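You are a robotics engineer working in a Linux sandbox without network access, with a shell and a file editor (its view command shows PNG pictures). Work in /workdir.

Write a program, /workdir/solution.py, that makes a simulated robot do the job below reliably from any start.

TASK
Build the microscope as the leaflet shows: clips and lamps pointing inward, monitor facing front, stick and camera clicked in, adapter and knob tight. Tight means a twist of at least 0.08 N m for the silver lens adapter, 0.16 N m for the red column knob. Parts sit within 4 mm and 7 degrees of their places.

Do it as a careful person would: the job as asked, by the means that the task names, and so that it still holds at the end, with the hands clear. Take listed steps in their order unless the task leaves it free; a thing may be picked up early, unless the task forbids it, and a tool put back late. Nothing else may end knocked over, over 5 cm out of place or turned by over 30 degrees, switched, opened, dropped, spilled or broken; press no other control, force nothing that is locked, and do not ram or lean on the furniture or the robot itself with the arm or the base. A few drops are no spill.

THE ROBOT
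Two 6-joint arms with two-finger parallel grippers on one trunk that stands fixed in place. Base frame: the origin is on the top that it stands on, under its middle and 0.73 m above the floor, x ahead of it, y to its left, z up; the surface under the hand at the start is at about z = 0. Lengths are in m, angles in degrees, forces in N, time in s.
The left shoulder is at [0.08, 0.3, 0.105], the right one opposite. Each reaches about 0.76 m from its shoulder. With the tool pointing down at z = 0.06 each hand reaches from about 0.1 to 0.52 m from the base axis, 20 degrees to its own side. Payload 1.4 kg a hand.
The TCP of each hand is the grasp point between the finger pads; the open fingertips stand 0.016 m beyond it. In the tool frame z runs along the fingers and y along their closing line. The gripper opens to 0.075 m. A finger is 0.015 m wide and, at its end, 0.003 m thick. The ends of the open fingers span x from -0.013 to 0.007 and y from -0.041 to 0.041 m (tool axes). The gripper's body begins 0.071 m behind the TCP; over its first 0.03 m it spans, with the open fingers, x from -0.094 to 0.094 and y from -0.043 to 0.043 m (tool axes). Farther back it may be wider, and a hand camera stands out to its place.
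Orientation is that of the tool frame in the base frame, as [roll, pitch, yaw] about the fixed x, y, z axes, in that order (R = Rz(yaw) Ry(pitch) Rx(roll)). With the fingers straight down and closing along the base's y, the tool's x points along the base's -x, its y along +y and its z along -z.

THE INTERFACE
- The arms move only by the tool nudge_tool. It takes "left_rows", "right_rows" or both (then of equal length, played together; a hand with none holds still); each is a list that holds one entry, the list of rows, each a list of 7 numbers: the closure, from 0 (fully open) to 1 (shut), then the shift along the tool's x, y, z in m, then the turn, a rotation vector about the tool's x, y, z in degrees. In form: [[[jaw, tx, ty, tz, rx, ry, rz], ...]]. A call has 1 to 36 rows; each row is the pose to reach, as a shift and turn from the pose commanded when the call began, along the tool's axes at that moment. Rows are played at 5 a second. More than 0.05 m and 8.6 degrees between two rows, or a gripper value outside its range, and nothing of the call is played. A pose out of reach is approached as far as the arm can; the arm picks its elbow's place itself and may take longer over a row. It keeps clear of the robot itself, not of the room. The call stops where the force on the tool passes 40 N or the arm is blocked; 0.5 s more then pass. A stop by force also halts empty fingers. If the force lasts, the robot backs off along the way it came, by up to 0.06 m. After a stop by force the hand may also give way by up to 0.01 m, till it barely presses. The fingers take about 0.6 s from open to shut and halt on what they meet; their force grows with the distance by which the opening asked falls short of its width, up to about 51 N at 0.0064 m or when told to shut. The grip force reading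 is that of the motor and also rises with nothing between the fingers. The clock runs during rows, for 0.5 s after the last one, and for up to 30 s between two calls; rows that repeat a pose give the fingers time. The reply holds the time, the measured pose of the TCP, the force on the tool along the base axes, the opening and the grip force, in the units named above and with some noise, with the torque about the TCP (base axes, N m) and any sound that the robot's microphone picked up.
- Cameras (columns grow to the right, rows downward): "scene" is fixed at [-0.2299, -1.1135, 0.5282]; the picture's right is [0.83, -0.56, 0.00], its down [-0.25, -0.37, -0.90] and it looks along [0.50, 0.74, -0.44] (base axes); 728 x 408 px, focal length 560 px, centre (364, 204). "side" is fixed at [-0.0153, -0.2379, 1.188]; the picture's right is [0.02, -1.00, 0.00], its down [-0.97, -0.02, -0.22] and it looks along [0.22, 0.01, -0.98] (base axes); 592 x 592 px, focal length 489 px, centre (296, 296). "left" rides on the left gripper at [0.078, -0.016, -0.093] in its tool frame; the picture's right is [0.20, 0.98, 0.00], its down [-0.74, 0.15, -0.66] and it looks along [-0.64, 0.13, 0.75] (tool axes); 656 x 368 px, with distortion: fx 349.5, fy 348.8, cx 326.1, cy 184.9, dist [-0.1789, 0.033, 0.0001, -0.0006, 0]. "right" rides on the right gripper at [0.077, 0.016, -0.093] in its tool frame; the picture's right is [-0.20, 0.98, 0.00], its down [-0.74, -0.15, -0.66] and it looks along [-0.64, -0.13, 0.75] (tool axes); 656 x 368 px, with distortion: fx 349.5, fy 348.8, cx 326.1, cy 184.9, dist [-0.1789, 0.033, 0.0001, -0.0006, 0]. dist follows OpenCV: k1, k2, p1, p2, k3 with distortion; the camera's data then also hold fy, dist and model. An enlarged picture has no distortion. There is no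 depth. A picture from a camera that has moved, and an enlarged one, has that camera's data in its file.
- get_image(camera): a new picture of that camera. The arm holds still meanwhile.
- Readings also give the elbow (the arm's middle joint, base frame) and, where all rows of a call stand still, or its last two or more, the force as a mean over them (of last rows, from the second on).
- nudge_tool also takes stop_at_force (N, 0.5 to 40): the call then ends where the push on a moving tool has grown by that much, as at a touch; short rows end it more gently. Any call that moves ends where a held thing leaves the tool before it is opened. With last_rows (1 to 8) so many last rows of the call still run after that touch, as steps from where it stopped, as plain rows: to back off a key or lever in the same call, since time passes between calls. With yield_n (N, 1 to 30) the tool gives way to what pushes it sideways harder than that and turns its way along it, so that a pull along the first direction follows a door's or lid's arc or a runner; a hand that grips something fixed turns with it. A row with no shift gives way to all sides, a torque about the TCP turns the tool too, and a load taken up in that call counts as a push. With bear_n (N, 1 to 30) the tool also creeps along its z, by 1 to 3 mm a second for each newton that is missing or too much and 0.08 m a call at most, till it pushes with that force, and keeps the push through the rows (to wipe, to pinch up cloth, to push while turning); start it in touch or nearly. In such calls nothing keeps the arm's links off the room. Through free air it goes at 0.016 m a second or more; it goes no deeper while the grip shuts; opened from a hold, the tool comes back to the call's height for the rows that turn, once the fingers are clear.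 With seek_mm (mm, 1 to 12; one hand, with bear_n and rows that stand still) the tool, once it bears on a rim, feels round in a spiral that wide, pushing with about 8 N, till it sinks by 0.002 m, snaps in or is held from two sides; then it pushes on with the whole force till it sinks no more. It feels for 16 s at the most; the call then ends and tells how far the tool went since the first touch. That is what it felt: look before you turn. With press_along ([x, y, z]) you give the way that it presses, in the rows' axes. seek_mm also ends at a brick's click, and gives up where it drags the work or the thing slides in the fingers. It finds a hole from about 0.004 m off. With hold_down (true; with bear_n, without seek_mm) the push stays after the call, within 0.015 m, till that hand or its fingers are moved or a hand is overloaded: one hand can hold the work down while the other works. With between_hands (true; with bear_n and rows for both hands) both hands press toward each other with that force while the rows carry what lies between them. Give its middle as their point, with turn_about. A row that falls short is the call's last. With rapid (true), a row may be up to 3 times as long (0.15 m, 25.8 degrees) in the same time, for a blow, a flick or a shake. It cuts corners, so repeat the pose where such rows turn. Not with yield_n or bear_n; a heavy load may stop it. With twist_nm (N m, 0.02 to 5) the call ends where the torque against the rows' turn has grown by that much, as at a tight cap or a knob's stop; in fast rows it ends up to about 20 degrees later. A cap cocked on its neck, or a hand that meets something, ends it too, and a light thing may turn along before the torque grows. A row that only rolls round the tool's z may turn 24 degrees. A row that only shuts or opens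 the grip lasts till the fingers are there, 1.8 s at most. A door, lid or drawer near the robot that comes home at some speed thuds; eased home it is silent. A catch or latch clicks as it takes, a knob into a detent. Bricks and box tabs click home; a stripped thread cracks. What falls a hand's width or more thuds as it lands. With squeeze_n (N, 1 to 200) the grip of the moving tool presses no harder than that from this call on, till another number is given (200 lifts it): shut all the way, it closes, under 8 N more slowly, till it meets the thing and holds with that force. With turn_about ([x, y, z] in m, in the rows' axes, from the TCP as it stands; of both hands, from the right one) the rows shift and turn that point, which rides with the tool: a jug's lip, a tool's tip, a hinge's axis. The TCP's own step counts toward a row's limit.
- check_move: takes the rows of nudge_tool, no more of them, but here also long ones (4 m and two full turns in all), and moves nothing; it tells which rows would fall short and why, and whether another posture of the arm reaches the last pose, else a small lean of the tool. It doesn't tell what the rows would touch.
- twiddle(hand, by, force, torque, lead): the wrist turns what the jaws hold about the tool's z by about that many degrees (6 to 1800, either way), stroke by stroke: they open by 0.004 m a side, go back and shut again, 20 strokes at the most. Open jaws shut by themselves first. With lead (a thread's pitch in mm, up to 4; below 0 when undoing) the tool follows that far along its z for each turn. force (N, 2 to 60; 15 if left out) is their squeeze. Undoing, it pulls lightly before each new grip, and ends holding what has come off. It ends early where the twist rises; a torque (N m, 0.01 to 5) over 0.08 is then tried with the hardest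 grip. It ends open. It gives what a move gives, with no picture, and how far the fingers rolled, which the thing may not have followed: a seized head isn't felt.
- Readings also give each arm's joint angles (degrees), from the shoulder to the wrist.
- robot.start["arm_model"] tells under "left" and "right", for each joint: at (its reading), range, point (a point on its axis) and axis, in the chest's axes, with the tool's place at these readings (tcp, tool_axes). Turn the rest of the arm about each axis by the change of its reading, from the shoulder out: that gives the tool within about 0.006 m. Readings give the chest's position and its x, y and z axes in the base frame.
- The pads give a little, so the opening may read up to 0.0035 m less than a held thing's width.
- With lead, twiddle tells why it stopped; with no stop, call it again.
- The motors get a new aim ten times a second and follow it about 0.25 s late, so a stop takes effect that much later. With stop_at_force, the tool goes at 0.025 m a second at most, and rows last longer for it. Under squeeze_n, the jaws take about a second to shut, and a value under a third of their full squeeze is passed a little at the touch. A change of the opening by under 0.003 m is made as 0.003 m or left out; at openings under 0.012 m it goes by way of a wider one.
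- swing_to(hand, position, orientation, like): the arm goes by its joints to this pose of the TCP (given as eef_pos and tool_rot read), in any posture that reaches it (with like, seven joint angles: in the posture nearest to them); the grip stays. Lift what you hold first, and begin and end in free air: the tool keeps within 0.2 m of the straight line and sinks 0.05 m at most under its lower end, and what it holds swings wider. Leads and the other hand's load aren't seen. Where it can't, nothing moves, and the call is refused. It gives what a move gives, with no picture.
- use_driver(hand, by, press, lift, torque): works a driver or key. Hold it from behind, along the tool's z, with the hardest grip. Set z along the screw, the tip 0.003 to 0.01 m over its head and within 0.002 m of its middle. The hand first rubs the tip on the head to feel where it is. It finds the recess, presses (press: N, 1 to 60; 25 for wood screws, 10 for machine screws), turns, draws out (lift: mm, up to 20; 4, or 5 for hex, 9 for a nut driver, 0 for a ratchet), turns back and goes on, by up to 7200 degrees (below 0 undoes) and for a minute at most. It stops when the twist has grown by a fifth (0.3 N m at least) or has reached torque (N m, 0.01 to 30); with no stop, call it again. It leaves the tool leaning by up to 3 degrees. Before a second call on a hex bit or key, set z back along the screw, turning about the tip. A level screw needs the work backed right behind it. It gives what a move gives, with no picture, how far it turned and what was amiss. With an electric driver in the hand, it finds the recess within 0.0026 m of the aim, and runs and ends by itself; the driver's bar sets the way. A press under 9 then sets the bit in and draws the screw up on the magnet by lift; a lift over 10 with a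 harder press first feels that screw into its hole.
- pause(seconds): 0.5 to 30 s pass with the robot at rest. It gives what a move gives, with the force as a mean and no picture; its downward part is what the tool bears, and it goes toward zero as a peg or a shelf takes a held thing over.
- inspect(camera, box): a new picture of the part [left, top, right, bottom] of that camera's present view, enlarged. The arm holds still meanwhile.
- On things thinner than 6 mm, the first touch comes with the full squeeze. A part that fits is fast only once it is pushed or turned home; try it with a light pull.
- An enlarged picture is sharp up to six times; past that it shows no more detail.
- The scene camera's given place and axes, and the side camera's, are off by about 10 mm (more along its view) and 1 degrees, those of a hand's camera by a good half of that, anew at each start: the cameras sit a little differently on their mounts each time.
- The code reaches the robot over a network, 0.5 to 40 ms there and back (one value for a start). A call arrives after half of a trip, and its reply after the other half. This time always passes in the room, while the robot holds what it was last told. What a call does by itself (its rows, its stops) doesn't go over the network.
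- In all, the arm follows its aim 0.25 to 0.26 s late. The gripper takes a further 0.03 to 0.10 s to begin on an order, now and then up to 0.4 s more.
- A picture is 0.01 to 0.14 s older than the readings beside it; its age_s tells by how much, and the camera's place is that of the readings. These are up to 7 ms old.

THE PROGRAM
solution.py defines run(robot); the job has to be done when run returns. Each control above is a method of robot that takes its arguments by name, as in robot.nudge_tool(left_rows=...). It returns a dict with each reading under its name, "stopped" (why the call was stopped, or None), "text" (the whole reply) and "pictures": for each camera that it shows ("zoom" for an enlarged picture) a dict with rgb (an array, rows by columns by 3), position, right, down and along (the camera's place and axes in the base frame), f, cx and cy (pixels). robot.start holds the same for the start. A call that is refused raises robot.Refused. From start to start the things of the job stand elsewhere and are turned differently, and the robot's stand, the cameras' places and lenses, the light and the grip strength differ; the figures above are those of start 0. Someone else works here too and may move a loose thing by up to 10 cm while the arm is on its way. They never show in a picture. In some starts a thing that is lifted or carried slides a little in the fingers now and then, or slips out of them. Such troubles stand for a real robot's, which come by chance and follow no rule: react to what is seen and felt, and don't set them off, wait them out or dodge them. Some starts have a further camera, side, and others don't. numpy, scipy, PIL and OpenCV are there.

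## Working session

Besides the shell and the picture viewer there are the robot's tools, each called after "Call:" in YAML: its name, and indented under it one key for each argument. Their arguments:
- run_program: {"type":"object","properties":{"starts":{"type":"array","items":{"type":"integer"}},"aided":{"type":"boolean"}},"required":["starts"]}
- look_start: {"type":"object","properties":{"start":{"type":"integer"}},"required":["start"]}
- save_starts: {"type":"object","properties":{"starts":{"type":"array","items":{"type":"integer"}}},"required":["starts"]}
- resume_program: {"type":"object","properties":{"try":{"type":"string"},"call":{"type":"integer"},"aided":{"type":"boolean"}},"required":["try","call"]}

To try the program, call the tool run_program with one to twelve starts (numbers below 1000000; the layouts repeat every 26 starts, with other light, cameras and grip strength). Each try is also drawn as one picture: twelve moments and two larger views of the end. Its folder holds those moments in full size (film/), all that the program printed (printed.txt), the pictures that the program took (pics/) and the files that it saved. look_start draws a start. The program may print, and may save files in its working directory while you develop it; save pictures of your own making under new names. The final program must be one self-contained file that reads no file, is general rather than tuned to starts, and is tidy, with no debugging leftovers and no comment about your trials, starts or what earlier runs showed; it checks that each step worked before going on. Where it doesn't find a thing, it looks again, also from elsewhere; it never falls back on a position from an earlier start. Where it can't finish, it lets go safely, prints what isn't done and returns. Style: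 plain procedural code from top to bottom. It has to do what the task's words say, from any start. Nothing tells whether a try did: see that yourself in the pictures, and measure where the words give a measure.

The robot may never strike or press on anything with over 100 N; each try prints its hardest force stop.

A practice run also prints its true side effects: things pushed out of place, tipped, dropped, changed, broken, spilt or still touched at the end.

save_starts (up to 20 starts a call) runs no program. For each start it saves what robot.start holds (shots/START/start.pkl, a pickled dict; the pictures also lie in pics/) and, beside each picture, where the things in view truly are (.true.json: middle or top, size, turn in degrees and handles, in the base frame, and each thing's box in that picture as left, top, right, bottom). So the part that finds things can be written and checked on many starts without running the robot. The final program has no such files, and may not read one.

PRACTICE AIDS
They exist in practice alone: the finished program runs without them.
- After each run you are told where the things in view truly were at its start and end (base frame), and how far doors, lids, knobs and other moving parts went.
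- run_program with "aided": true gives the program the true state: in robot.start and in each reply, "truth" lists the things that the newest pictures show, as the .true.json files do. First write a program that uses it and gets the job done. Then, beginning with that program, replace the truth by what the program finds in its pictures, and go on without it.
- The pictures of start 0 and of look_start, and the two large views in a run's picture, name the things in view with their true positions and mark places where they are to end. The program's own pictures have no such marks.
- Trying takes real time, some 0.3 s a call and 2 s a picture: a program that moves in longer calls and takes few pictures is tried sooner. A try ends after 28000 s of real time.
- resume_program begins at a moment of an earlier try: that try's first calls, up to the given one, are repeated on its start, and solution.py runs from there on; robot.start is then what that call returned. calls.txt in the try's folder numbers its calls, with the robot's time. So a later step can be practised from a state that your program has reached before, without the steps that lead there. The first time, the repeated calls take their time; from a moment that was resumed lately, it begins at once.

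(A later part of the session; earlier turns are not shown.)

```bash
cd /workdir; cat src/20_shapes.py src/60_sight.py
```

```text
# ---------------------------------------------------------------------------------------------------
# Shapes: convex solids with the edges that show in a picture (t: top, b: bottom, s: sides)
# ---------------------------------------------------------------------------------------------------

def solid(corners, lines=(), rings=(), flanks=(), colour=None, bounds=None):
    return Record(corners=corners, lines=list(lines), rings=list(rings), flanks=list(flanks),
                           colour=colour, bounds=bounds, holes=[])


def block(x0, x1, y0, y1, z0, z1, colour=None, edges="tbs", frame=np.eye(4)):
    outline = ((x0, y0), (x1, y0), (x1, y1), (x0, y1))
    c = apply(frame, MM * np.array([(x, y, z) for z in (z0, z1) for x, y in outline]))
    pairs = {"b": [(i, (i + 1) % 4) for i in range(4)], "t": [(4 + i, 4 + (i + 1) % 4) for i in range(4)],
             "s": [(i, i + 4) for i in range(4)]}
    middle = frame @ at((x0 + x1) / 2, (y0 + y1) / 2, (z0 + z1) / 2)
    half = MM * np.abs([x1 - x0, y1 - y0, z1 - z0]) / 2
    return solid(c, [(c[i], c[j]) for e in edges for i, j in pairs[e]], colour=colour, bounds=(inv(middle), half))


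def drum(radius, z0, z1, colour=None, edges="tbs", frame=np.eye(4), top=None):
    ends = MM * np.array([(radius, z0), (top or radius, z1)])
    angles = np.arange(16) * np.pi / 8
    c = apply(frame, [(r * np.cos(a), r * np.sin(a), z) for r, z in ends for a in angles])
    rings = [(frame @ pose(z * UP), r) for e, (r, z) in zip("bt", ends) if e in edges]
    half = np.array([ends[:, 0].max(), MM * abs(z1 - z0) / 2])
    return solid(c, (), rings, [(frame, ends)] if "s" in edges else [], colour, (inv(frame @ at(z=(z0 + z1) / 2)), half))


def rounded(x, y, height, radius, colour):
    """A block with rounded edges, which show only in its outline."""
    body = block(-x, x, -y, y, 0, height, colour)
    core = block(radius - x, x - radius, radius - y, y - radius, radius, height - radius)
    ways = np.array([way for way in product((0, 1), repeat=3) if any(way)])
    ways = MM * radius * ways / np.linalg.norm(ways, axis=1, keepdims=True)
    body.corners = np.vstack([c + ways * np.sign(c - core.corners.mean(0)) for c in core.corners])
    body.lines = []
    for a, b in core.lines:
        frame = pose(a, Rotation.align_vectors([b - a], [UP])[0].as_rotvec())
        body.flanks += drum(radius, 0, np.linalg.norm(b - a) / MM, edges="s", frame=frame).flanks
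    return body


def cut(body, *holes):
    body.holes = list(holes)
    return body


def faces(corners):
    planes = ConvexHull(corners).equations
    return planes[np.unique(planes.round(5), axis=0, return_index=True)[1]]


def shape(*solids, lines=(), step=1.5 * MM):
    """Joins solids, and samples their edges and their coloured insides."""
    every = [b for s in solids for b in [s] + s.holes]
    points, ways = [np.zeros((0, 3))], [np.zeros((0, 3))]
    for a, b in [line for s in every for line in s.lines] + [MM * np.array(line) for line in lines]:
        n = int(np.clip(np.linalg.norm(b - a) / step, 3, 50))
        points.append(np.linspace(a, b, n + 2)[1:-1])
        ways.append(np.tile((b - a) / np.linalg.norm(b - a), (n, 1)))
    for frame, radius in [ring for s in every for ring in s.rings]:
        a = np.linspace(0, 2 * np.pi, max(20, int(2 * np.pi * radius / step)), endpoint=False)
        points.append(apply(frame, radius * np.c_[np.cos(a), np.sin(a), 0 * a]))
        ways.append(np.c_[-np.sin(a), np.cos(a), 0 * a] @ frame[:3, :3].T)
    for s in every:
        s.planes = faces(s.corners)
    corners = np.vstack([s.corners for s in solids])
    coloured, inside, colours = [s for s in solids if s.colour], [np.zeros((0, 3))], []
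    areas = np.array([ConvexHull(s.corners).area for s in coloured])
    for s, area in zip(coloured, areas):
        cloud = np.random.default_rng(0).uniform(s.corners.min(0), s.corners.max(0), (600, 3))
        within = [(cloud @ b.planes[:, :3].T + b.planes[:, 3]).max(1) < 0 for b in [s] + s.holes]
        inside.append(cloud[within[0] & ~np.any(within[1:], 0)][:int(60 * area / areas.sum())])
        colours += [s.colour] * len(inside[-1])
    return Record(solids=solids, points=np.vstack(points), ways=np.vstack(ways), corners=corners, step=step,
                           flanks=[f for s in solids for f in s.flanks], inside=np.vstack(inside), colours=np.array(colours),
                           visible=bool(colours))


def distances(points, solids):
    """Signed distance of points from solids whose holes count as filled."""
    nearest = np.full(len(points), np.inf)
    for s in solids:
        frame, half = s.bounds
        p = np.abs(apply(frame, points))
        q = (p if len(half) == 3 else np.c_[np.hypot(p[:, 0], p[:, 1]), p[:, 2]]) - half
        nearest = np.minimum(nearest, np.linalg.norm(np.maximum(q, 0), axis=1) + np.minimum(q.max(1), 0))
    return nearest


# ---------------------------------------------------------------------------------------------------
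# Fitting shapes to pictures. Here poses and points are in the camera's frame.
# ---------------------------------------------------------------------------------------------------

def project(pic, points):
    return points[..., :2] / np.maximum(points[..., 2:], 1e-3) * pic.f + pic.centre


def ray_span(planes, eye, rays, grow):
    """Where each ray enters and leaves a convex solid."""
    slope = rays @ planes[:, :3].T
    t = (grow - planes[:, 3] - planes[:, :3] @ eye) / np.where(np.abs(slope) < 1e-12, 1e-12, slope)
    return np.where(slope <= -1e-12, t, 0).max(1), np.where(slope > -1e-12, t, 1).min(1)


def hidden(points, things):
    """Which points lie behind any of the things, each a shape, its pose and a margin."""
    out = np.zeros(len(points), bool)
    for S, T, grow in things:
        eye, rays = inv(T)[:3, 3], points @ T[:3, :3]
        for s in S.solids:
            enter, leave = ray_span(s.planes, eye, rays, grow)
            hit = leave > enter
            for hole in s.holes if hit.any() else ():
                first, last = ray_span(hole.planes, eye, rays, 0.2 * MM)
                hit &= (first > enter) | (last < leave)
            out |= hit
    return out


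def outline(S, eye):
    """A shape's edge points and their directions, with the flanks of its drums as seen from the eye."""
    points, ways = [S.points], [S.ways]
    for frame, ((r0, z0), (r1, z1)) in S.flanks:
        x, y, z = apply(inv(frame), [eye])[0]
        ratio = (r0 + (r1 - r0) * (z - z0) / (z1 - z0)) / np.hypot(x, y)
        for angle in np.arctan2(y, x) + np.arccos(ratio) * np.array([1, -1]) if abs(ratio) < 1 else ():
            a, b = apply(frame, [(r * np.cos(angle), r * np.sin(angle), h) for r, h in ((r0, z0), (r1, z1))])
            n = max(3, int(abs(z1 - z0) / S.step))
            points.append(np.linspace(a, b, n + 2)[1:-1])
            ways.append(np.tile((b - a) / np.linalg.norm(b - a), (n, 1)))
    return np.vstack(points), np.vstack(ways)


def in_frame(pic, points, border=4):
    pixels = project(pic, points)
    return (points[..., 2] > 0.01) & (pixels > border).all(-1) & (pixels < pic.size - 1 - border).all(-1)


def visible_edges(pic, S, T, others):
    """The edge points that should show, in the shape's frame, and their normals in the picture."""
    points, ways = outline(S, inv(T)[:3, 3])
    C, D = apply(T, points), ways @ T[:3, :3].T
    along = D[:, :2] - C[:, :2] * D[:, 2:] / np.maximum(C[:, 2:], 1e-3)
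    length = np.linalg.norm(along, axis=1)
    keep = np.flatnonzero(in_frame(pic, C) & (length > 0.15))
    keep = keep[~hidden(C[keep], [(S, T, -0.15 * MM), *others])]
    return points[keep], np.c_[-along[keep, 1], along[keep, 0]] / length[keep, None]


def nearest_edges(pic, pixels, normals, reach):
    """For each point the distance along its normal to the likeliest edge, and that edge's strength."""
    steps = np.arange(-reach - 2, reach + 3)
    line = pixels[:, None] + steps[:, None] * normals[:, None]
    grids = [(line + k * normals[:, None, ::-1] * [1, -1]).astype(np.float32) for k in range(-2, 3)]
    colour = np.mean([cv2.remap(pic.soft, g, None, cv2.INTER_LINEAR, borderMode=cv2.BORDER_REPLICATE) for g in grids], 0)
    slope = np.sqrt(((colour[:, 2:] - colour[:, :-2]) ** 2).mean(2))
    a, b, c = slope[:, :-2], slope[:, 1:-1], slope[:, 2:]
    offsets = steps[2:-2] + np.clip(0.5 * (a - c) / np.minimum(a - 2 * b + c, -1e-6), -0.5, 0.5)
    contrast = b / (2 + 0.05 * colour[:, 2:-2].mean(2))
    strength = np.where((b >= a) & (b > c) & (contrast > 0.6), contrast ** 2 / (contrast ** 2 + 4), 0)
    best = np.arange(len(pixels)), (strength * np.exp(-2 * (offsets / reach) ** 2)).argmax(1)
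    return offsets[best], strength[best]


def edge_slopes(pic, T, points, normals):
    """How far each edge moves in the picture for a small change of the pose."""
    C = apply(T, points)
    g = np.c_[normals, -(normals * C[:, :2]).sum(1) / C[:, 2]] * pic.f / C[:, 2:] @ T[:3, :3]
    return np.c_[g, np.cross(points, g)]


def refine(pic, S, T, guess, cover, others, reaches=(8, 5, 3, 2)):
    """Pulls a pose onto the nearest edges. Gives the pose, the share of edges met and the information gained."""
    prior = inv(cover)
    for reach in reaches:
        points, normals = visible_edges(pic, S, T, others)
        if len(points) < 12:
            return T, 0.0, np.zeros((6, 6))
        pixels = project(pic, apply(T, points))
        offsets, strength = nearest_edges(pic, pixels, normals, reach)
        for scale in reach * np.array([0.5, 0.25, 0.25]):
            error = offsets + ((pixels - project(pic, apply(T, points))) * normals).sum(1)
            weight = strength / (1 + (error / scale) ** 2) ** 2 / reach ** 2
            J = edge_slopes(pic, T, points, normals)
            info = J.T @ (J * weight[:, None])
            T = T @ from_vector(np.linalg.solve(info + prior, J.T @ (weight * error) - prior @ to_vector(inv(guess) @ T)))
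    return T, float(np.mean(strength * np.exp(-0.5 * error ** 2))), info


@lru_cache(16)
def edge_maps(pic, width):
    """For each of 12 directions, how strong an edge (0 to 255) lies within that many pixels."""
    if width:
        box = np.ones((width + 1, width + 1))
        return np.array([cv2.blur(cv2.dilate(m, box), box.shape) for m in edge_maps(pic, 0)])
    gx, gy = (cv2.Sobel(pic.soft, -1, dx, 1 - dx, scale=0.25) for dx in (1, 0))
    xx, xy, yy = (cv2.blur(m.mean(2), (3, 3)) for m in (gx * gx, gx * gy, gy * gy))
    power = (xx + yy) / (2 + 0.05 * pic.soft.mean(2)) ** 2
    ways = [(float(np.cos(a)), float(np.sin(a))) for a in np.arange(12) * np.pi / 12]
    shares = np.array([(xx * c * c + 2 * xy * c * s + yy * s * s) / (xx + yy + 1e-6) for c, s in ways])
    return np.clip(255 * shares ** 6 * power / (power + 4), 0, 255).astype(np.uint8)


@lru_cache(64)
def colour_map(pic, colour):
    """How well each pixel suits a colour, judged against the table's. Anything but table earns half marks."""
    ratio = np.log((pic.soft + 4) / (pic.table + 4)).astype(np.float32)
    light, red, blue = ratio.mean(2), ratio[..., 0] - ratio[..., 1], ratio[..., 2] - ratio[..., 1]
    table = np.hypot(red, blue) < 0.07
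    light -= np.median(light[table]) if table.mean() > 0.05 else 0
    thing = np.maximum((red + blue - 0.14 + 0.13 * np.maximum(-0.55 - light, 0)) / 0.035, (np.abs(red - blue) - 0.3) / 0.06)
    grey = [thing, (0.5 - red) / 0.1, (0.45 - np.abs(blue - red)) / 0.1]
    tests = {"any": [thing], "grey": grey, "dark": [thing, (-0.3 - light) / 0.15], "pale": grey + [(light + 0.45) / 0.15],
             "blue": [(blue - red - 0.45) / 0.12], "red": [(red - 0.75) / 0.12, (blue + 0.15) / 0.1],
             "wood": [(red - 0.35) / 0.07, (-0.1 - blue) / 0.07]}[colour]
    return 0.5 + 0.25 * (np.tanh(thing / 2) + np.tanh(np.min(tests, 0) / 2))


def sample(pic, image, points, *layer):
    x, y = np.moveaxis(np.clip(project(pic, points) + 0.5, 0, pic.size - 1).astype(int), -1, 0)
    return image[(*layer, y, x)]


def colour_match(pic, S, poses):
    """The share of a shape's inside that is seen in its colour, at each pose."""
    total = sum(sample(pic, colour_map(pic, c), apply(poses, S.inside[S.colours == c])).sum(-1) for c in set(S.colours))
    return total / max(1, len(S.inside))


def fit(pic, S, guess, cover, others, rng):
    """Searches the poses that the covariance allows, narrowing down on the best, and refines those."""
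    points, normals = visible_edges(pic, S, guess, others)
    if len(points) < 12:
        return guess, 0.0, np.zeros((6, 6))
    some = rng.permutation(len(points))[:160]
    points, normals = points[some], normals[some]
    ways = np.round(np.arctan2(normals[:, 1], normals[:, 0]) * 12 / np.pi).astype(int) % 12
    root, best = np.linalg.cholesky(cover), np.zeros((1, 6))
    for width, scale, count, keep in ((8, 1.2, 2500, 60), (4, 0.3, 1500, 30), (2, 0.1, 1000, 200)):
        tried = best[rng.integers(len(best), size=count)] + scale * rng.normal(size=(count, 6))
        tried[0] = 0
        poses = guess @ from_vector(tried @ root.T)
        merit = sample(pic, edge_maps(pic, width), apply(poses, points), ways).mean(1) / 255
        merit = merit + 0.25 * colour_match(pic, S, poses) - 0.002 * (tried ** 2).sum(1)
        best = tried[np.argsort(-merit)[:keep]]
    results = []
    while len(best) and len(results) < 3:
        results.append(refine(pic, S, guess @ from_vector(root @ best[0]), guess, cover, others))
        best = best[np.linalg.norm(best - best[0], axis=1) > 1]
    return max(results, key=lambda r: r[1] + 0.25 * colour_match(pic, S, r[0]))
```

```bash
cd /workdir; cat src/70_look.py
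```

```text
# ---------------------------------------------------------------------------------------------------
# Looking: pictures, calibration and the search for the parts
# ---------------------------------------------------------------------------------------------------

def picture_pose(picture):
    axes = np.array([picture["right"], picture["down"], picture["along"]]).T
    return pose(picture["position"], Rotation.from_matrix(axes).as_rotvec())


def camera_pose(arm, joints):
    return tool_pose(arm, joints) @ arm.mount


def photograph(arm, points):
    """An enlarged picture from the hand's camera that takes in the points."""
    lens = arm.lens
    size = np.array(lens["rgb"].shape[1::-1])
    C = apply(inv(camera_pose(arm, arm.joints)), points)
    xy = np.clip(C[:, :2] / np.maximum(C[:, 2:], 0.02), -1.2, 1.2)
    r2 = (xy ** 2).sum(1, keepdims=True)
    pixels = xy * (1 + lens["dist"][0] * r2 + lens["dist"][1] * r2 ** 2) * lens["f"] + (lens["cx"], lens["cy"])
    low, high = np.clip(pixels.min(0) - 10, 0, size), np.clip(pixels.max(0) + 10, 0, size)
    half = np.maximum((high - low) / 2, size / 10)
    middle = np.clip((low + high) / 2, half, size - half)
    box = np.r_[middle - half, middle + half].round().astype(int).tolist()
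    zoom = arm.job.robot.inspect(camera=arm.hand, box=box)["pictures"]["zoom"]
    read = joints_for(arm.stated, picture_pose(zoom) @ inv(arm.stated.mount))
    return Record(soft=cv2.GaussianBlur(np.asarray(zoom["rgb"], np.float32), (0, 0), 0.7), f=zoom["f"],
                           centre=np.array([zoom["cx"], zoom["cy"]]) - 0.5, size=np.array(zoom["rgb"].shape[1::-1]),
                           arm=arm, read=read, pose=camera_pose(arm, true_joints(arm, read)), table=arm.table,
                           fingers=finger_shape(arm.opening), robot=robot_balls(arm.job))


def robot_balls(job):
    return np.vstack([np.column_stack(placed_balls(arm, arm.joints, arm.opening)) for arm in job.arms.values()])


@lru_cache(48)
def open_view(pic):
    """Where the picture shows something other than the robot."""
    mask = np.ones(pic.size[::-1], np.uint8)
    for centre, radius in zip(apply(inv(pic.pose), pic.robot[:, :3]), pic.robot[:, 3] + 2 * MM):
        if centre[2] > 2.5 * radius and np.abs(centre[:2]).max() < 1.5 * centre[2]:
            cv2.circle(mask, project(pic, centre).astype(int).tolist(), int(radius * pic.f / centre[2]), 0, -1)
    return mask


def occluders(pic, name, T):
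    """The fingers and the known things that may hide a thing at T, the latter set low to spare edges that rest on them."""
    job = pic.arm.job
    places = job.places | {part: T @ place for part, place in CONTENTS.get(name, {}).items() if part not in job.taken}
    if pic.arm.load:
        places[pic.arm.load.name] = pic.pose @ inv(pic.arm.mount) @ pic.arm.load.pose
    target = project(pic, apply(inv(pic.pose) @ T, shape_of(name).corners))
    things = [(pic.fingers, inv(pic.arm.mount), 0.7 * MM)]
    for other, place in places.items():
        S, seen = shape_of(other), inv(pic.pose) @ place
        pixels = project(pic, apply(seen, S.corners))
        if other != name and S.visible and (pixels.min(0) < target.max(0)).all() and (pixels.max(0) > target.min(0)).all():
            things.append((S, inv(pic.pose) @ raised(place, -2 * MM), 0.5 * MM))
    return things


def measure(pic, name, guess, cover):
    """The pose of a thing near a guess, the share of its edges met, and the information gained."""
    T, score, info = fit(pic, shape_of(name), inv(pic.pose) @ guess, cover, occluders(pic, name, guess), pic.arm.job.rng)
    return pic.pose @ T, score, info


def viewpoints(arm, target, near, far):
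    """Safe joints from which the camera sees a point from above, clear of the fingers and of the arm."""
    low, high = (0, 0.1, 0, near, 10 * DEG, -0.3), (2 * np.pi, 58 * DEG, 2 * np.pi, far, 16 * DEG, 0.3)
    around, slant, roll, distance, up, aside = arm.job.rng.uniform(low, high, (12000, 6)).T
    camera = (pose(target, np.outer(around, UP)) @ pose(turn=np.outer(slant, (0, 1, 0)))
              @ pose(np.outer(distance, UP), np.outer(roll, UP)) @ FINGERS_DOWN @ pose(turn=np.c_[-up, aside, 0 * up]))
    joints = joints_for(arm, camera @ inv(arm.mount))
    joints = joints[joint_room(arm, joints) > 5 * DEG]
    joints = joints[swing_is_safe(joints)][:700]
    if len(joints):
        joints = joints[room_at(arm, joints) > 0.019]
        centres, radii = placed_balls(arm, joints, arm.opening)
        sight = np.linspace(camera_pose(arm, joints)[:, :3, 3], target, 12, axis=1)[:, 2:]
        gaps = np.linalg.norm(centres[:, None, :15] - sight[:, :, None], axis=-1) - radii[:15]
        joints = joints[gaps.min((1, 2)) > 0.03]
    return joints


def park(arm):
    if np.abs(arm.joints - PARKED[arm.hand]).max() > 5 * DEG:
        travel(arm, PARKED[arm.hand])


def make_room(arm):
    park(other_arm(arm))


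def views_of(job, target, half, count):
    """Wide pictures of a square of the table, from different sides."""
    by_reach = sorted(job.arms.values(), key=lambda a: abs(np.linalg.norm(target - SHOULDERS[a.hand]) - 0.33))
    for arm, far in zip(by_reach * 2, (0.48, 0.48, 0.7, 0.7)):
        make_room(arm)
        options = viewpoints(arm, target, 0.3, far)
        if len(options) > 5:
            break
    else:
        return []
    set_jaw(arm, 0)
    ways = camera_pose(arm, options)[:, :3, 3] - target
    ways /= np.linalg.norm(ways, axis=1, keepdims=True)
    merit, pics = ways[:, 2].copy(), []
    for _ in range(count):
        best = np.argmax(merit - 0.05 * np.abs(options - arm.joints).max(1))
        travel(arm, options[best])
        pics.append(photograph(arm, target + half * np.array([(1, 1, 0), (1, -1, 0), (-1, 1, 0), (-1, -1, 0)])))
        merit -= np.maximum(0, 0.6 - np.linalg.norm(ways - ways[best], axis=1))
    return pics


def find_mount(arm):
    """Finds how the camera really sits, from its own view of the fingers, and the table's colour in it."""
    for target in ((0.35, 0.1, 0), (0.3, 0.0, 0), (0.4, 0.2, 0)):
        target = np.array(target) * (1, np.sign(SHOULDERS[arm.hand][1]), 1)
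        options = viewpoints(arm, target, 0.35, 0.55)
        travel(arm, options[np.abs(options - arm.joints).max(1).argmin()])
        set_jaw(arm, 60)
        pic = photograph(arm, apply(camera_pose(arm, arm.joints), [(-0.8, -0.55, 1), (0.8, 0.5, 1)]))
        T, score, _ = fit(pic, pic.fingers, inv(arm.stated.mount), spread(6, 0.4), [], arm.job.rng)
        colours = np.log(pic.soft[::4, ::4].reshape(-1, 3) + 4)
        colours = colours[colours.mean(1) > np.percentile(colours.mean(1), 35)]
        green = colours @ (-0.5, 1, -0.5)
        arm.table = np.exp(np.median(colours[green > np.percentile(green, 60)], 0)) - 4
        if score > 0.55:
            arm.mount = arm.seen_mount = inv(T)
            return
    raise Trouble(f"the {arm.hand} camera does not see its fingers")


def calibrate(job):
    """Fits the joints' offsets and give, the cameras' mounts, the arms' feet and the base's place to all views of it."""
    sizes = np.r_[DEG * np.array([0.6, 0.9, 0.9, 3, 3, 3, 0, 0.06, 0.07, 0.2, 0.3, 0.2]), [0.7 * MM] * 3, [0.25 * DEG] * 3,
                  [10 * MM] * 3, 0.3 * DEG, 0.6 * DEG, 0]
    start = job.places["base"]

    def misfit(x):
        job.places["base"], out = start @ at(20 * x[0], 20 * x[1], 0, 2 * x[2]), [0.01 * x[:3], x[3:]]
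        for arm, v in zip(job.arms.values(), x[3:].reshape(2, -1) * sizes):
            arm.offsets, arm.give, arm.mount = v[:6], GIVE + v[6:12], from_vector(v[12:18]) @ arm.seen_mount
            arm.foot = arm.stated.foot @ from_vector(v[18:])
            gap = tool_pose(arm, true_joints(arm, HOME)) - tool_pose(arm.stated, HOME)
            out.append(gap[:3, 3] / (2 * MM, 2 * MM, 4 * MM))
            if arm.sightings:
                read, seen, weight = map(np.array, zip(*arm.sightings))
                error = to_vector(inv(camera_pose(arm, true_joints(arm, read)) @ seen) @ job.places["base"])
                out.append((weight @ error[..., None]).ravel())
        return np.concatenate(out)

    job.calibration = least_squares(misfit, np.r_[0, 0, 0, job.calibration[3:]], loss="soft_l1", f_scale=2, max_nfev=12).x
    misfit(job.calibration)
    for arm in job.arms.values():
        arm.joints, job.places[arm.hand + " foot"] = true_joints(arm, arm.read), arm.foot


def note_sighting(pic, T, info):
    seen = inv(pic.pose) @ T
    cover = 4 * inv(info + inv(spread(30, 10))) + spread(0.3, 0.12, inv(seen) @ inv(pic.arm.mount)) + spread(0.3, 0.05)
    pic.arm.sightings.append((pic.read, seen, np.linalg.cholesky(inv(cover)).T))
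    calibrate(pic.arm.job)


CELL, RIM = 3 * MM, 50                                            # a map's cell, and the cells of its border


def map_axes(middle, half):
    return [m + CELL * np.arange(-int(h / CELL) - RIM, int(h / CELL) + RIM) for m, h in zip(middle, half)]


@lru_cache(64)
def colour_layer(pics, middle, half, colour, level):
    """A map of how well a level plane over the table suits a colour in all pictures."""
    xs, ys = map_axes(middle, half)
    grid = np.stack(np.broadcast_arrays(xs[:, None], ys, 0.012 * level + 0.003), -1)
    total, weight = 0, np.float32(0.2)
    for pic in pics:
        pixels = project(pic, apply(inv(pic.pose), grid)).astype(np.float32)
        seen = cv2.remap(open_view(pic), pixels, None, cv2.INTER_NEAREST)
        total, weight = total + seen * cv2.remap(colour_map(pic, colour), pixels, None, cv2.INTER_LINEAR), weight + seen
    return total / weight


def likely_poses(pics, name, middle, half, yaws, rest=np.eye(4)):
    """The best places on the table for a thing, by its colours in all pictures and by other colours around it."""
    xs, ys = map_axes(middle, half)
    S = shape_of(name)
    corners, inside = apply(rest, S.corners), apply(rest, S.inside)
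    angles = np.arange(24) * np.pi / 12
    ways = np.c_[np.cos(angles), np.sin(angles), 0 * angles]
    body = inside.mean(0) * (1, 1, 0)
    halo = body + ways * (((corners - body) @ ways.T).max(0) + 4 * MM)[:, None]
    probes = [(inside, S.colours, 1 / len(inside)), (halo, ["any"] * len(halo), -1 / len(halo))]
    for part, place in CONTENTS.get(name, {}).items():
        if part not in pics[0].arm.job.taken:
            probes.append((apply(place, shape_of(part).inside), shape_of(part).colours, 0.15 / len(shape_of(part).inside)))
    merit = np.zeros((len(yaws), len(xs) - 2 * RIM, len(ys) - 2 * RIM), np.float32)
    for plane, yaw in zip(merit, yaws):
        for points, colours, weight in probes:
            for (x, y, z), colour in zip(apply(at(yaw=yaw), points), colours):
                i, j = np.clip([RIM + round(x / CELL), RIM + round(y / CELL)], 0, 2 * RIM)
                layer = colour_layer(tuple(pics), tuple(middle), half, colour, int(max(z, 0) / 0.012))
                plane += weight * layer[i:i + plane.shape[0], j:j + plane.shape[1]]
    found = []
    while len(found) < 40 and merit.max() > 0.15:
        k, i, j = np.unravel_index(merit.argmax(), merit.shape)
        found.append((pose((xs[i + RIM], ys[j + RIM], 0), yaws[k] * DEG * UP) @ rest, float(merit[k, i, j])))
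        alike = np.abs((np.array(yaws) - yaws[k] + 180) % 360 - 180) < 100
        merit[alike, max(0, i - 6):i + 7, max(0, j - 6):j + 7] = -1
    return found


def find_base(job):
    """Looks along the table until the base is seen, then calibrates each arm on it from many postures."""
    for x, y in ((0.3, -0.22), (0.3, 0.05), (0.3, 0.25), (0.3, -0.4), (0.3, -0.1)) * 2:
        for pic in views_of(job, np.array([x, y, 0]), 0.22, 1):
            guesses = likely_poses([pic], "base", (x, y), (0.12, 0.2), range(-20, 21, 5))[:2]
            fits = [measure(pic, "base", T, spread((8, 8, 12), (2.5, 2.5, 4))) for T, _ in guesses]
            T, score, info = max(fits, key=lambda f: f[1], default=(None, 0, None))
            if score > 0.45:
                job.places["base"] = pose(T[:3, 3] * (1, 1, 0), to_vector(T)[5] * UP)
                note_sighting(pic, T, info)
        if "base" in job.places:
            break
    else:
        raise Trouble("the base was not found")
    del job.places["anything"]
    for arm in (pic.arm, *[other for other in job.arms.values() if other is not pic.arm]):
        make_room(arm)
        set_jaw(arm, 0)
        base = job.places["surroundings"] = job.places["loose parts"] = job.places["base"]
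        options = viewpoints(arm, apply(base, [(0.01, 0, 0.04)])[0], 0.24, 0.44)
        apart = np.minimum(np.linalg.norm(options - arm.joints, axis=1), 1)
        for count in range(min(14, len(options))):
            best = np.argmax(apart - 0.25 * np.abs(options - arm.joints).max(1))
            distance = np.linalg.norm(options - options[best], axis=1)
            apart = distance if count == 0 else np.minimum(apart, distance)
            travel(arm, options[best])
            base, doubt = job.places["base"], max(0.25, 0.7 ** len(arm.sightings))
            pic = photograph(arm, apply(base, 1.1 * SHAPES["base"].corners))
            T, score, info = measure(pic, "base", base, spread(14 * doubt, 3 * doubt, inv(base) @ pic.pose))
            if score > 0.45:
                note_sighting(pic, T, info)
        if len(arm.sightings) < 6:
            raise Trouble(f"the {arm.hand} arm could not be calibrated")
    job.places["surroundings"] = job.places["loose parts"] = job.places["base"]


def overlaps(job, name, T):
    """Whether a thing at T would stand in something that is known."""
    inside = apply(T, shape_of(name).inside)
    return any(distances(apply(inv(place), inside), shape_of(other).solids).min() < -3 * MM for other, place in job.places.items()
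               if other not in (name, "loose parts", "surroundings", *CONTENTS.get(name, ())))


def confirm(pics, name, guess):
    """Fits a thing in the three pictures that show it best; gives its mean pose and the mean share of edges met."""
    S = shape_of(name)
    shown = []
    for pic in pics:
        points = apply(inv(pic.pose) @ guess, S.corners)
        share = np.mean(in_frame(pic, points) * sample(pic, open_view(pic), points))
        shown.append(share ** 4 * pic.f / abs(points[:, 2].mean()) if share > 0.6 else 0)
    pics = [pics[i] for i in np.argsort(shown)[-3:] if shown[i]]
    T, score, _ = max((measure(pic, name, guess, spread((6, 6, 1.5), (0.5, 0.5, 12), level_frame(guess))) for pic in pics),
                      key=lambda f: f[1], default=(guess, 0, None))
    if score < 0.3:
        return T, score / 2
    fits = [measure(pic, name, T, spread((2.5, 2.5, 1), (0.5, 0.5, 2), level_frame(T))) for pic in pics]
    scores = np.array([f[1] for f in fits]) + 1e-3
    return T @ from_vector(np.average([to_vector(inv(T) @ f[0]) for f in fits], 0, scores ** 4)), scores.mean()


def spot(job, pics, name, middle, half):
    """Looks for a loose thing in pictures of a part of the table, and notes its place. Tells whether it was found."""
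    turn = PARTS[kind_of(name)].turn
    yaws = to_vector(job.places["base"])[5] / DEG + (np.arange(-turn / 2, turn / 2, 7.5) if turn else np.zeros(1))
    guesses = [(T, merit) for T, merit in likely_poses(pics, name, middle, half, yaws) if not overlaps(job, name, T)]
    fits = [(*confirm(pics, name, T), merit) for T, merit in guesses[:10] if merit > guesses[0][1] - 0.25]
    T, score, merit = max(fits, key=lambda f: f[1] + 0.5 * f[2], default=(None, 0, 0))
    if score < 0.3:
        return False
    job.places[name] = T
    for part, place in CONTENTS.get(name, {}).items():
        if part not in job.taken:
            job.places[part] = T @ place
    return True


def survey(job):
    """Finds all loose things on the table round the base."""
    base, pics = job.places["base"], []
    for shift in (0, 0.04, -0.04):
        for y, x in ((0.34, -0.07), (0.34, 0.16), (0.15, 0.16), (0.15, -0.07), (-0.22, -0.07), (-0.22, 0.16),
                     (-0.44, 0.16), (-0.44, -0.07)):
            pics += views_of(job, apply(base, [(x + shift, y + shift, 0)])[0], 0.135, 2)
        for name in LOOSE:
            if name not in job.places:
                spot(job, pics, name, base[:2, 3] + (0.04, -0.06), (0.28, 0.5))
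        if all(name in job.places for name in LOOSE):
            del job.places["loose parts"]
            return
    raise Trouble("not found: " + ", ".join(name for name in LOOSE if name not in job.places))


def find_again(job, name):
    """Looks for a loose thing round its last place, and then farther afield."""
    last = job.places.pop(name)[:3, 3] * (1, 1, 0)
    job.places["loose parts"] = job.places["base"]
    pics = []
    for half, shifts in ((0.13, [(0, 0)]), (0.25, product((-0.1, 0.1), repeat=2))):
        for shift in shifts:
            pics += views_of(job, last + (*shift, 0), 0.15, 3)
        if spot(job, pics, name, last[:2], (half, half)):
            del job.places["loose parts"]
            return
    raise Trouble(f"the {name} was not found again")


def begin(robot):
    job = Record(robot=robot, rng=np.random.default_rng(0), arms={}, calibration=np.zeros(51), taken=[], done=[],
                          places={name: np.eye(4) for name in ("table", "mast", "anything")})
    for hand in SHOULDERS:
        lens = robot.start["pictures"][hand]
        mount = inv(read_pose(robot.start, hand)) @ picture_pose(lens)
        stated = Record(foot=pose(SHOULDERS[hand]), mount=mount)
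        job.arms[hand] = Record(job=job, hand=hand, lens=lens, stated=stated, foot=stated.foot, seen_mount=mount,
                                         mount=mount, offsets=np.zeros(6), give=GIVE, sightings=[],
                                         table=np.full(3, 128.0), jaw=FULL_OPENING, load=None)
    take_readings(job, robot.start)
    for arm in job.arms.values():
        arm.aim, job.places[arm.hand + " foot"] = arm.read, arm.foot
    return job
```

```bash
cd /workdir; cat src/80_plan.py
```

```text
# ---------------------------------------------------------------------------------------------------
# Choosing grasps that lead from where a part lies to where it goes
# ---------------------------------------------------------------------------------------------------

PAD = MM * np.array([-2, 0, 7])                                   # the spot of the fingers that pinches
TIPS = MM * np.array([(5.7, 0, 15.7), (-7.5, 0, 15.7)])
BACK = pose(np.outer([0, -0.017, -0.035], UP))                    # the way in and out along the fingers
WIDER = 16                                                        # opening beyond a part's width, to come round it
LOOSER = 10                                                       # the same, to leave it
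EXTRA_MOVE = 0.45                                                 # cost of handing a part over or putting it down
YAWS = np.array([at(yaw=yaw) for yaw in range(0, 360, 15)])


def symmetries(name):
    return YAWS[::PARTS[kind_of(name)].turn // 15 or 1]


def above_floor(T, floor=0):
    return raised(T, np.maximum(0, floor + 2 * MM - apply(T, TIPS)[..., 2].min(-1)))


def hand_balls(hand, width, grip):
    """Centres and radii of the balls round an open hand on its way in to a grip."""
    balls = arm_balls(hand, width + WIDER)
    balls = balls[balls[:, 0] == 6]
    return apply(grip @ BACK[::2], balls[:, 1:4]).reshape(-1, 3), np.tile(balls[:, 4], 2)


@lru_cache(None)
def grips_for(kind, hand):
    """The ways to hold a part: tool poses in its frame, the widths pinched and a cost for being second best."""
    found = []
    for cost, width, points, azimuths in PARTS[kind].pinches:
        for point, azimuth, tilt in product(points, azimuths, range(-102, 103, 6)):
            grip = above_floor(at(*point, azimuth - 90) @ pose(turn=(0, tilt * DEG, 0)) @ FINGERS_DOWN @ pose(-PAD))
            centres, radii = hand_balls(hand, width, grip)
            if (distances(centres, SHAPES[kind].solids) - radii).min() > 4 * MM:
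                found.append((grip, width, cost + 0.001 * abs(tilt) + 0.05 * (tilt > 0)))
    poses, widths, costs = map(np.array, zip(*found))
    return Record(poses=poses, widths=widths, costs=costs)


def strain_of(ease):
    return np.where(ease > 0.1, 1.5 * (1 - np.minimum(ease, 1)) ** 2, np.inf)


def strain(arm, tools, openings, places, lift, lean=0):
    """How hard it is to come in to tool poses and lift from them: 0 with room to spare, infinite if it cannot be done.

    On its way in the tool may lean a little to spare a joint, and on its way up by lean degrees."""
    shares = np.array([0.3, 0.6, 1])
    ease = np.where(joint_room(arm, joints_for(arm, tools)) > 0, 1.0, -1)
    tools, openings, near = tools[ease > 0, None], np.broadcast_to(openings, ease.shape)[ease > 0], ease > 0
    joints = joints_for(arm, np.concatenate([tools @ BACK, raised(tools, lift * shares)], 1))
    room = joint_room(arm, joints) / DEG + np.r_[0, 3, 6, lean * shares]
    each = np.where(swing_is_safe(joints), room / 8, -1).min(1)
    for opening in np.unique(openings):
        some = (each > 0.1) & (openings == opening)
        if some.any():
            each[some] = np.minimum(each[some], clearance(arm, joints[some], opening, places, enough=5 * MM).min(1) / (5 * MM))
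    ease[near] = each
    return strain_of(ease)


def twisted(grips, twist):
    """Grips that come in turned by some degrees about the vertical; a light part turns with the closing fingers."""
    pinch = apply(grips, [PAD])[..., 0, :]
    return pose(pinch) @ at(yaw=twist) @ pose(-pinch) @ grips


def strain_on_table(arm, rests, grips, places, twist=0):
    tools = above_floor(rests[:, None] @ twisted(grips.poses, twist))
    tools[np.abs(tools[..., 2, 1]) > 0.25] = np.nan
    return strain(arm, tools, grips.widths + WIDER + abs(twist), places, 0.03, 5) + abs(twist) / 20


def strain_at_goal(arm, goals, grips, widths, step, places):
    """The strain at each of the goals' turns, counting the stroke of a screwed part on from there."""
    each = strain(arm, goals[:, None] @ grips, widths + LOOSER, places, step.depth + 4 * MM)
    return np.max([np.roll(each, turn, 0) for turn in range(1 + step.stroke // 15)], 0)


def has_room(name, poses, places, margin):
    """At which poses a part keeps a margin to all else but the table."""
    S = shape_of(name)
    skin = apply(poses, np.vstack([S.corners[::2], S.inside[::2]])).reshape(-1, 3)
    gaps = [distances(apply(inv(T), skin), shape_of(other).solids) for other, T in places.items() if other != "table"]
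    return np.min(gaps, 0).reshape(len(poses), -1).min(1) > margin


def by_passing(job, name, grips, costs, places):
    """For each hand and grip, the least cost of going on by handing the part over in the air, and how that is done."""
    spots = job.rng.uniform((0.26, -0.15, 0.12), (0.42, 0.15, 0.24), (500, 3))
    leans = job.rng.normal(size=spots.shape) * job.rng.choice((0.25, 0.7), (len(spots), 1))
    meetings = pose(spots, leans) @ YAWS[job.rng.integers(len(YAWS), size=len(spots))]
    meetings, found = meetings[has_room(name, meetings, places, 0.03)][:260], {}
    for giver, taker in permutations(job.arms.values()):
        give, take, after = grips[giver.hand], grips[taker.hand], costs[taker.hand]
        best, moves = found[giver.hand] = np.full(len(give.poses), np.inf), np.full(len(give.poses), None)
        giving = np.full((len(meetings), len(best)), np.nan)
        hands = [hand_balls(giver.hand, width, grip) for width, grip in zip(give.widths, give.poses)]
        chosen = [j for j in np.argsort(after + job.rng.uniform(0, 0.1, len(after)))[:16] if np.isfinite(after[j])]
        for j, turn in product(chosen, symmetries(name)[::max(1, len(symmetries(name)) // 4)]):
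            grip, width = turn @ take.poses[j], take.widths[j]
            receiving = strain(taker, meetings @ grip, width + WIDER, places, 0.02)
            new = (receiving < 0.3) & np.isnan(giving[:, 0])
            giving[new] = strain(giver, meetings[new, None] @ give.poses, give.widths + WIDER, places, 0.02)
            both = np.nan_to_num(giving, nan=np.inf, posinf=np.inf) + receiving[:, None] + after[j] + EXTRA_MOVE
            centres, radii = hand_balls(taker.hand, width, grip)
            for i in np.flatnonzero(both.min(0) < np.minimum(best, costs[giver.hand])):
                gap = (cdist(hands[i][0], centres) - hands[i][1][:, None] - radii).min()
                cost = both[:, i].min() + strain_of(gap / (10 * MM))
                if cost < best[i]:
                    best[i] = cost
                    moves[i] = Record(taker=taker, grip=grip, width=width, place=meetings[both[:, i].argmin()])
    return found


def resting_places(job, name, places):
    """Up to ten spots where a part can stand, each as its poses at all yaws and which of them are free."""
    if kind_of(name) in PEGS:
        return [(places["holder"] @ CONTENTS["holder"][name] @ YAWS, np.arange(0, 360, 15) % PEGS[kind_of(name)] == 0)]
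    spots = [job.places[name][:3, 3] * (1, 1, 0), *job.rng.uniform((0.18, -0.65, 0), (0.45, 0.6, 0), (150, 3))]
    options = ((pose(spot) @ YAWS, has_room(name, pose(spot) @ YAWS, places, 0.025)) for spot in spots)
    return list(islice((option for option in options if option[1].mean() > 0.25), 10))


def by_resting(job, name, grips, costs, places, later):
    """The same for putting the part down, to be taken anew when things stand at their later places."""
    found = {hand: (np.full(len(g.poses), np.inf), np.full(len(g.poses), None)) for hand, g in grips.items()}
    alike = len(symmetries(name))
    for rests, free in resting_places(job, name, places):
        retaking = {hand: strain_on_table(job.arms[hand], rests, g, later) for hand, g in grips.items()}
        after = np.min([(retaking[hand] + costs[hand] + g.costs / 5).min(1) for hand, g in grips.items()], 0)
        after = np.where(free, np.tile(after.reshape(alike, -1).min(0), alike), np.inf)
        for hand, (best, moves) in found.items():
            putting = retaking[hand] if later is places else strain_on_table(job.arms[hand], rests, grips[hand], places)
            total = putting + after[:, None] + EXTRA_MOVE
            for i in np.flatnonzero(total.min(0) < best):
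                best[i], moves[i] = total[:, i].min(), Record(taker=None, place=rests[total[:, i].argmin()])
    return found


def holder_of(job, name):
    return next((arm for arm in job.arms.values() if arm.load and arm.load.name == name), None)


def strain_to_take(job, name, grips, places):
    """For each hand the cost of each grip on a lying part, by twist, by the part's turn and by grip."""
    rests, others = places[name] @ symmetries(name), {other: T for other, T in places.items() if other != name}
    return {hand: np.array([strain_on_table(job.arms[hand], rests, g, others, twist) for twist in twists_for(name)]) + g.costs / 5
            for hand, g in grips.items()}


def twists_for(name):
    return (0, 7, -7, 14, -14, 21, -21) if name == "monitor" else (0,)


def plan_moves(job, name, step, later=None):
    """How to take a part so that it can go into its seat, and what to do with it first where no one grasp does well.

    Given the places that things will have later, the plan is to put the part down where it will be easy to take."""
    places = {other: T for other, T in job.places.items() if other != name}
    then = {other: T for other, T in later.items() if other != name} if later else places
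    grips, holder, turns = {hand: grips_for(kind_of(name), hand) for hand in job.arms}, holder_of(job, name), symmetries(name)
    if holder:
        g = grips[holder.hand]
        grips[holder.hand] = Record(poses=np.r_[[holder.load.grip], g.poses], widths=np.r_[holder.load.width, g.widths],
                                    costs=np.r_[0, g.costs])
        taking = {holder.hand: np.r_[0, g.costs + np.inf][None, None]}
    else:
        taking = strain_to_take(job, name, grips, job.places)
    goals = then[step.parent] @ step.seat @ turns
    costs = {hand: strain_at_goal(job.arms[hand], goals, g.poses, g.widths, step, then).min(0) + g.costs
             for hand, g in grips.items()}
    moves = {hand: np.full(len(g.poses), None) for hand, g in grips.items()}
    for count in range(1, 5):
        if not later and min((taking[hand] + costs[hand]).min() for hand in taking) < 0.2 + EXTRA_MOVE * (1 if count < 3 else 2.6):
            break
        found = by_passing(job, name, grips, costs, then) if count % 2 else by_resting(job, name, grips, costs, places, then)
        for hand, (new, how) in found.items():
            better = (new < costs[hand]) | bool(later and count == 2)
            costs[hand], moves[hand] = np.where(better, new, costs[hand]), np.where(better, how, moves[hand])
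        if later and count == 2:
            break
    hand = min(taking, key=lambda hand: (taking[hand] + costs[hand]).min())
    total = taking[hand] + costs[hand]
    twist, turn, i = np.unravel_index(total.argmin(), total.shape)
    return Record(cost=total.min(), arm=job.arms[hand], name=name, place=job.places[name] @ turns[turn], move=moves[hand][i],
                  grip=grips[hand].poses[i], width=grips[hand].widths[i], twist=twists_for(name)[twist])


def waiting(job, step, done=None):
    """The parts that could serve for a step."""
    return [name for name in job.places if kind_of(name) == step.kind and name not in (job.done if done is None else done)]


def places_after(job, count):
    """Where things will be once so many steps are done."""
    places, done = dict(job.places), list(job.done)
    for step in LEAFLET[len(done):count]:
        done.append(waiting(job, step, done)[0])
        places[done[-1]] = places[step.parent] @ step.seat
    return places


def shut_in(job):
    """The parts of later steps that the next step would make much harder to take, each with the number of its step."""
    now = len(job.done)
    for number, step in enumerate(LEAFLET):
        if step.kind != LEAFLET[now].kind and number > now and len(waiting(job, step)) == 1:
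            name, = waiting(job, step)
            grips = {hand: grips_for(step.kind, hand) for hand in job.arms}

            def least(count):
                return min(costs.min() for costs in strain_to_take(job, name, grips, places_after(job, count)).values())

            if least(number) > 0.3 and min(least(number), least(now + 1)) > least(now) + 0.25:
                yield name, number
```

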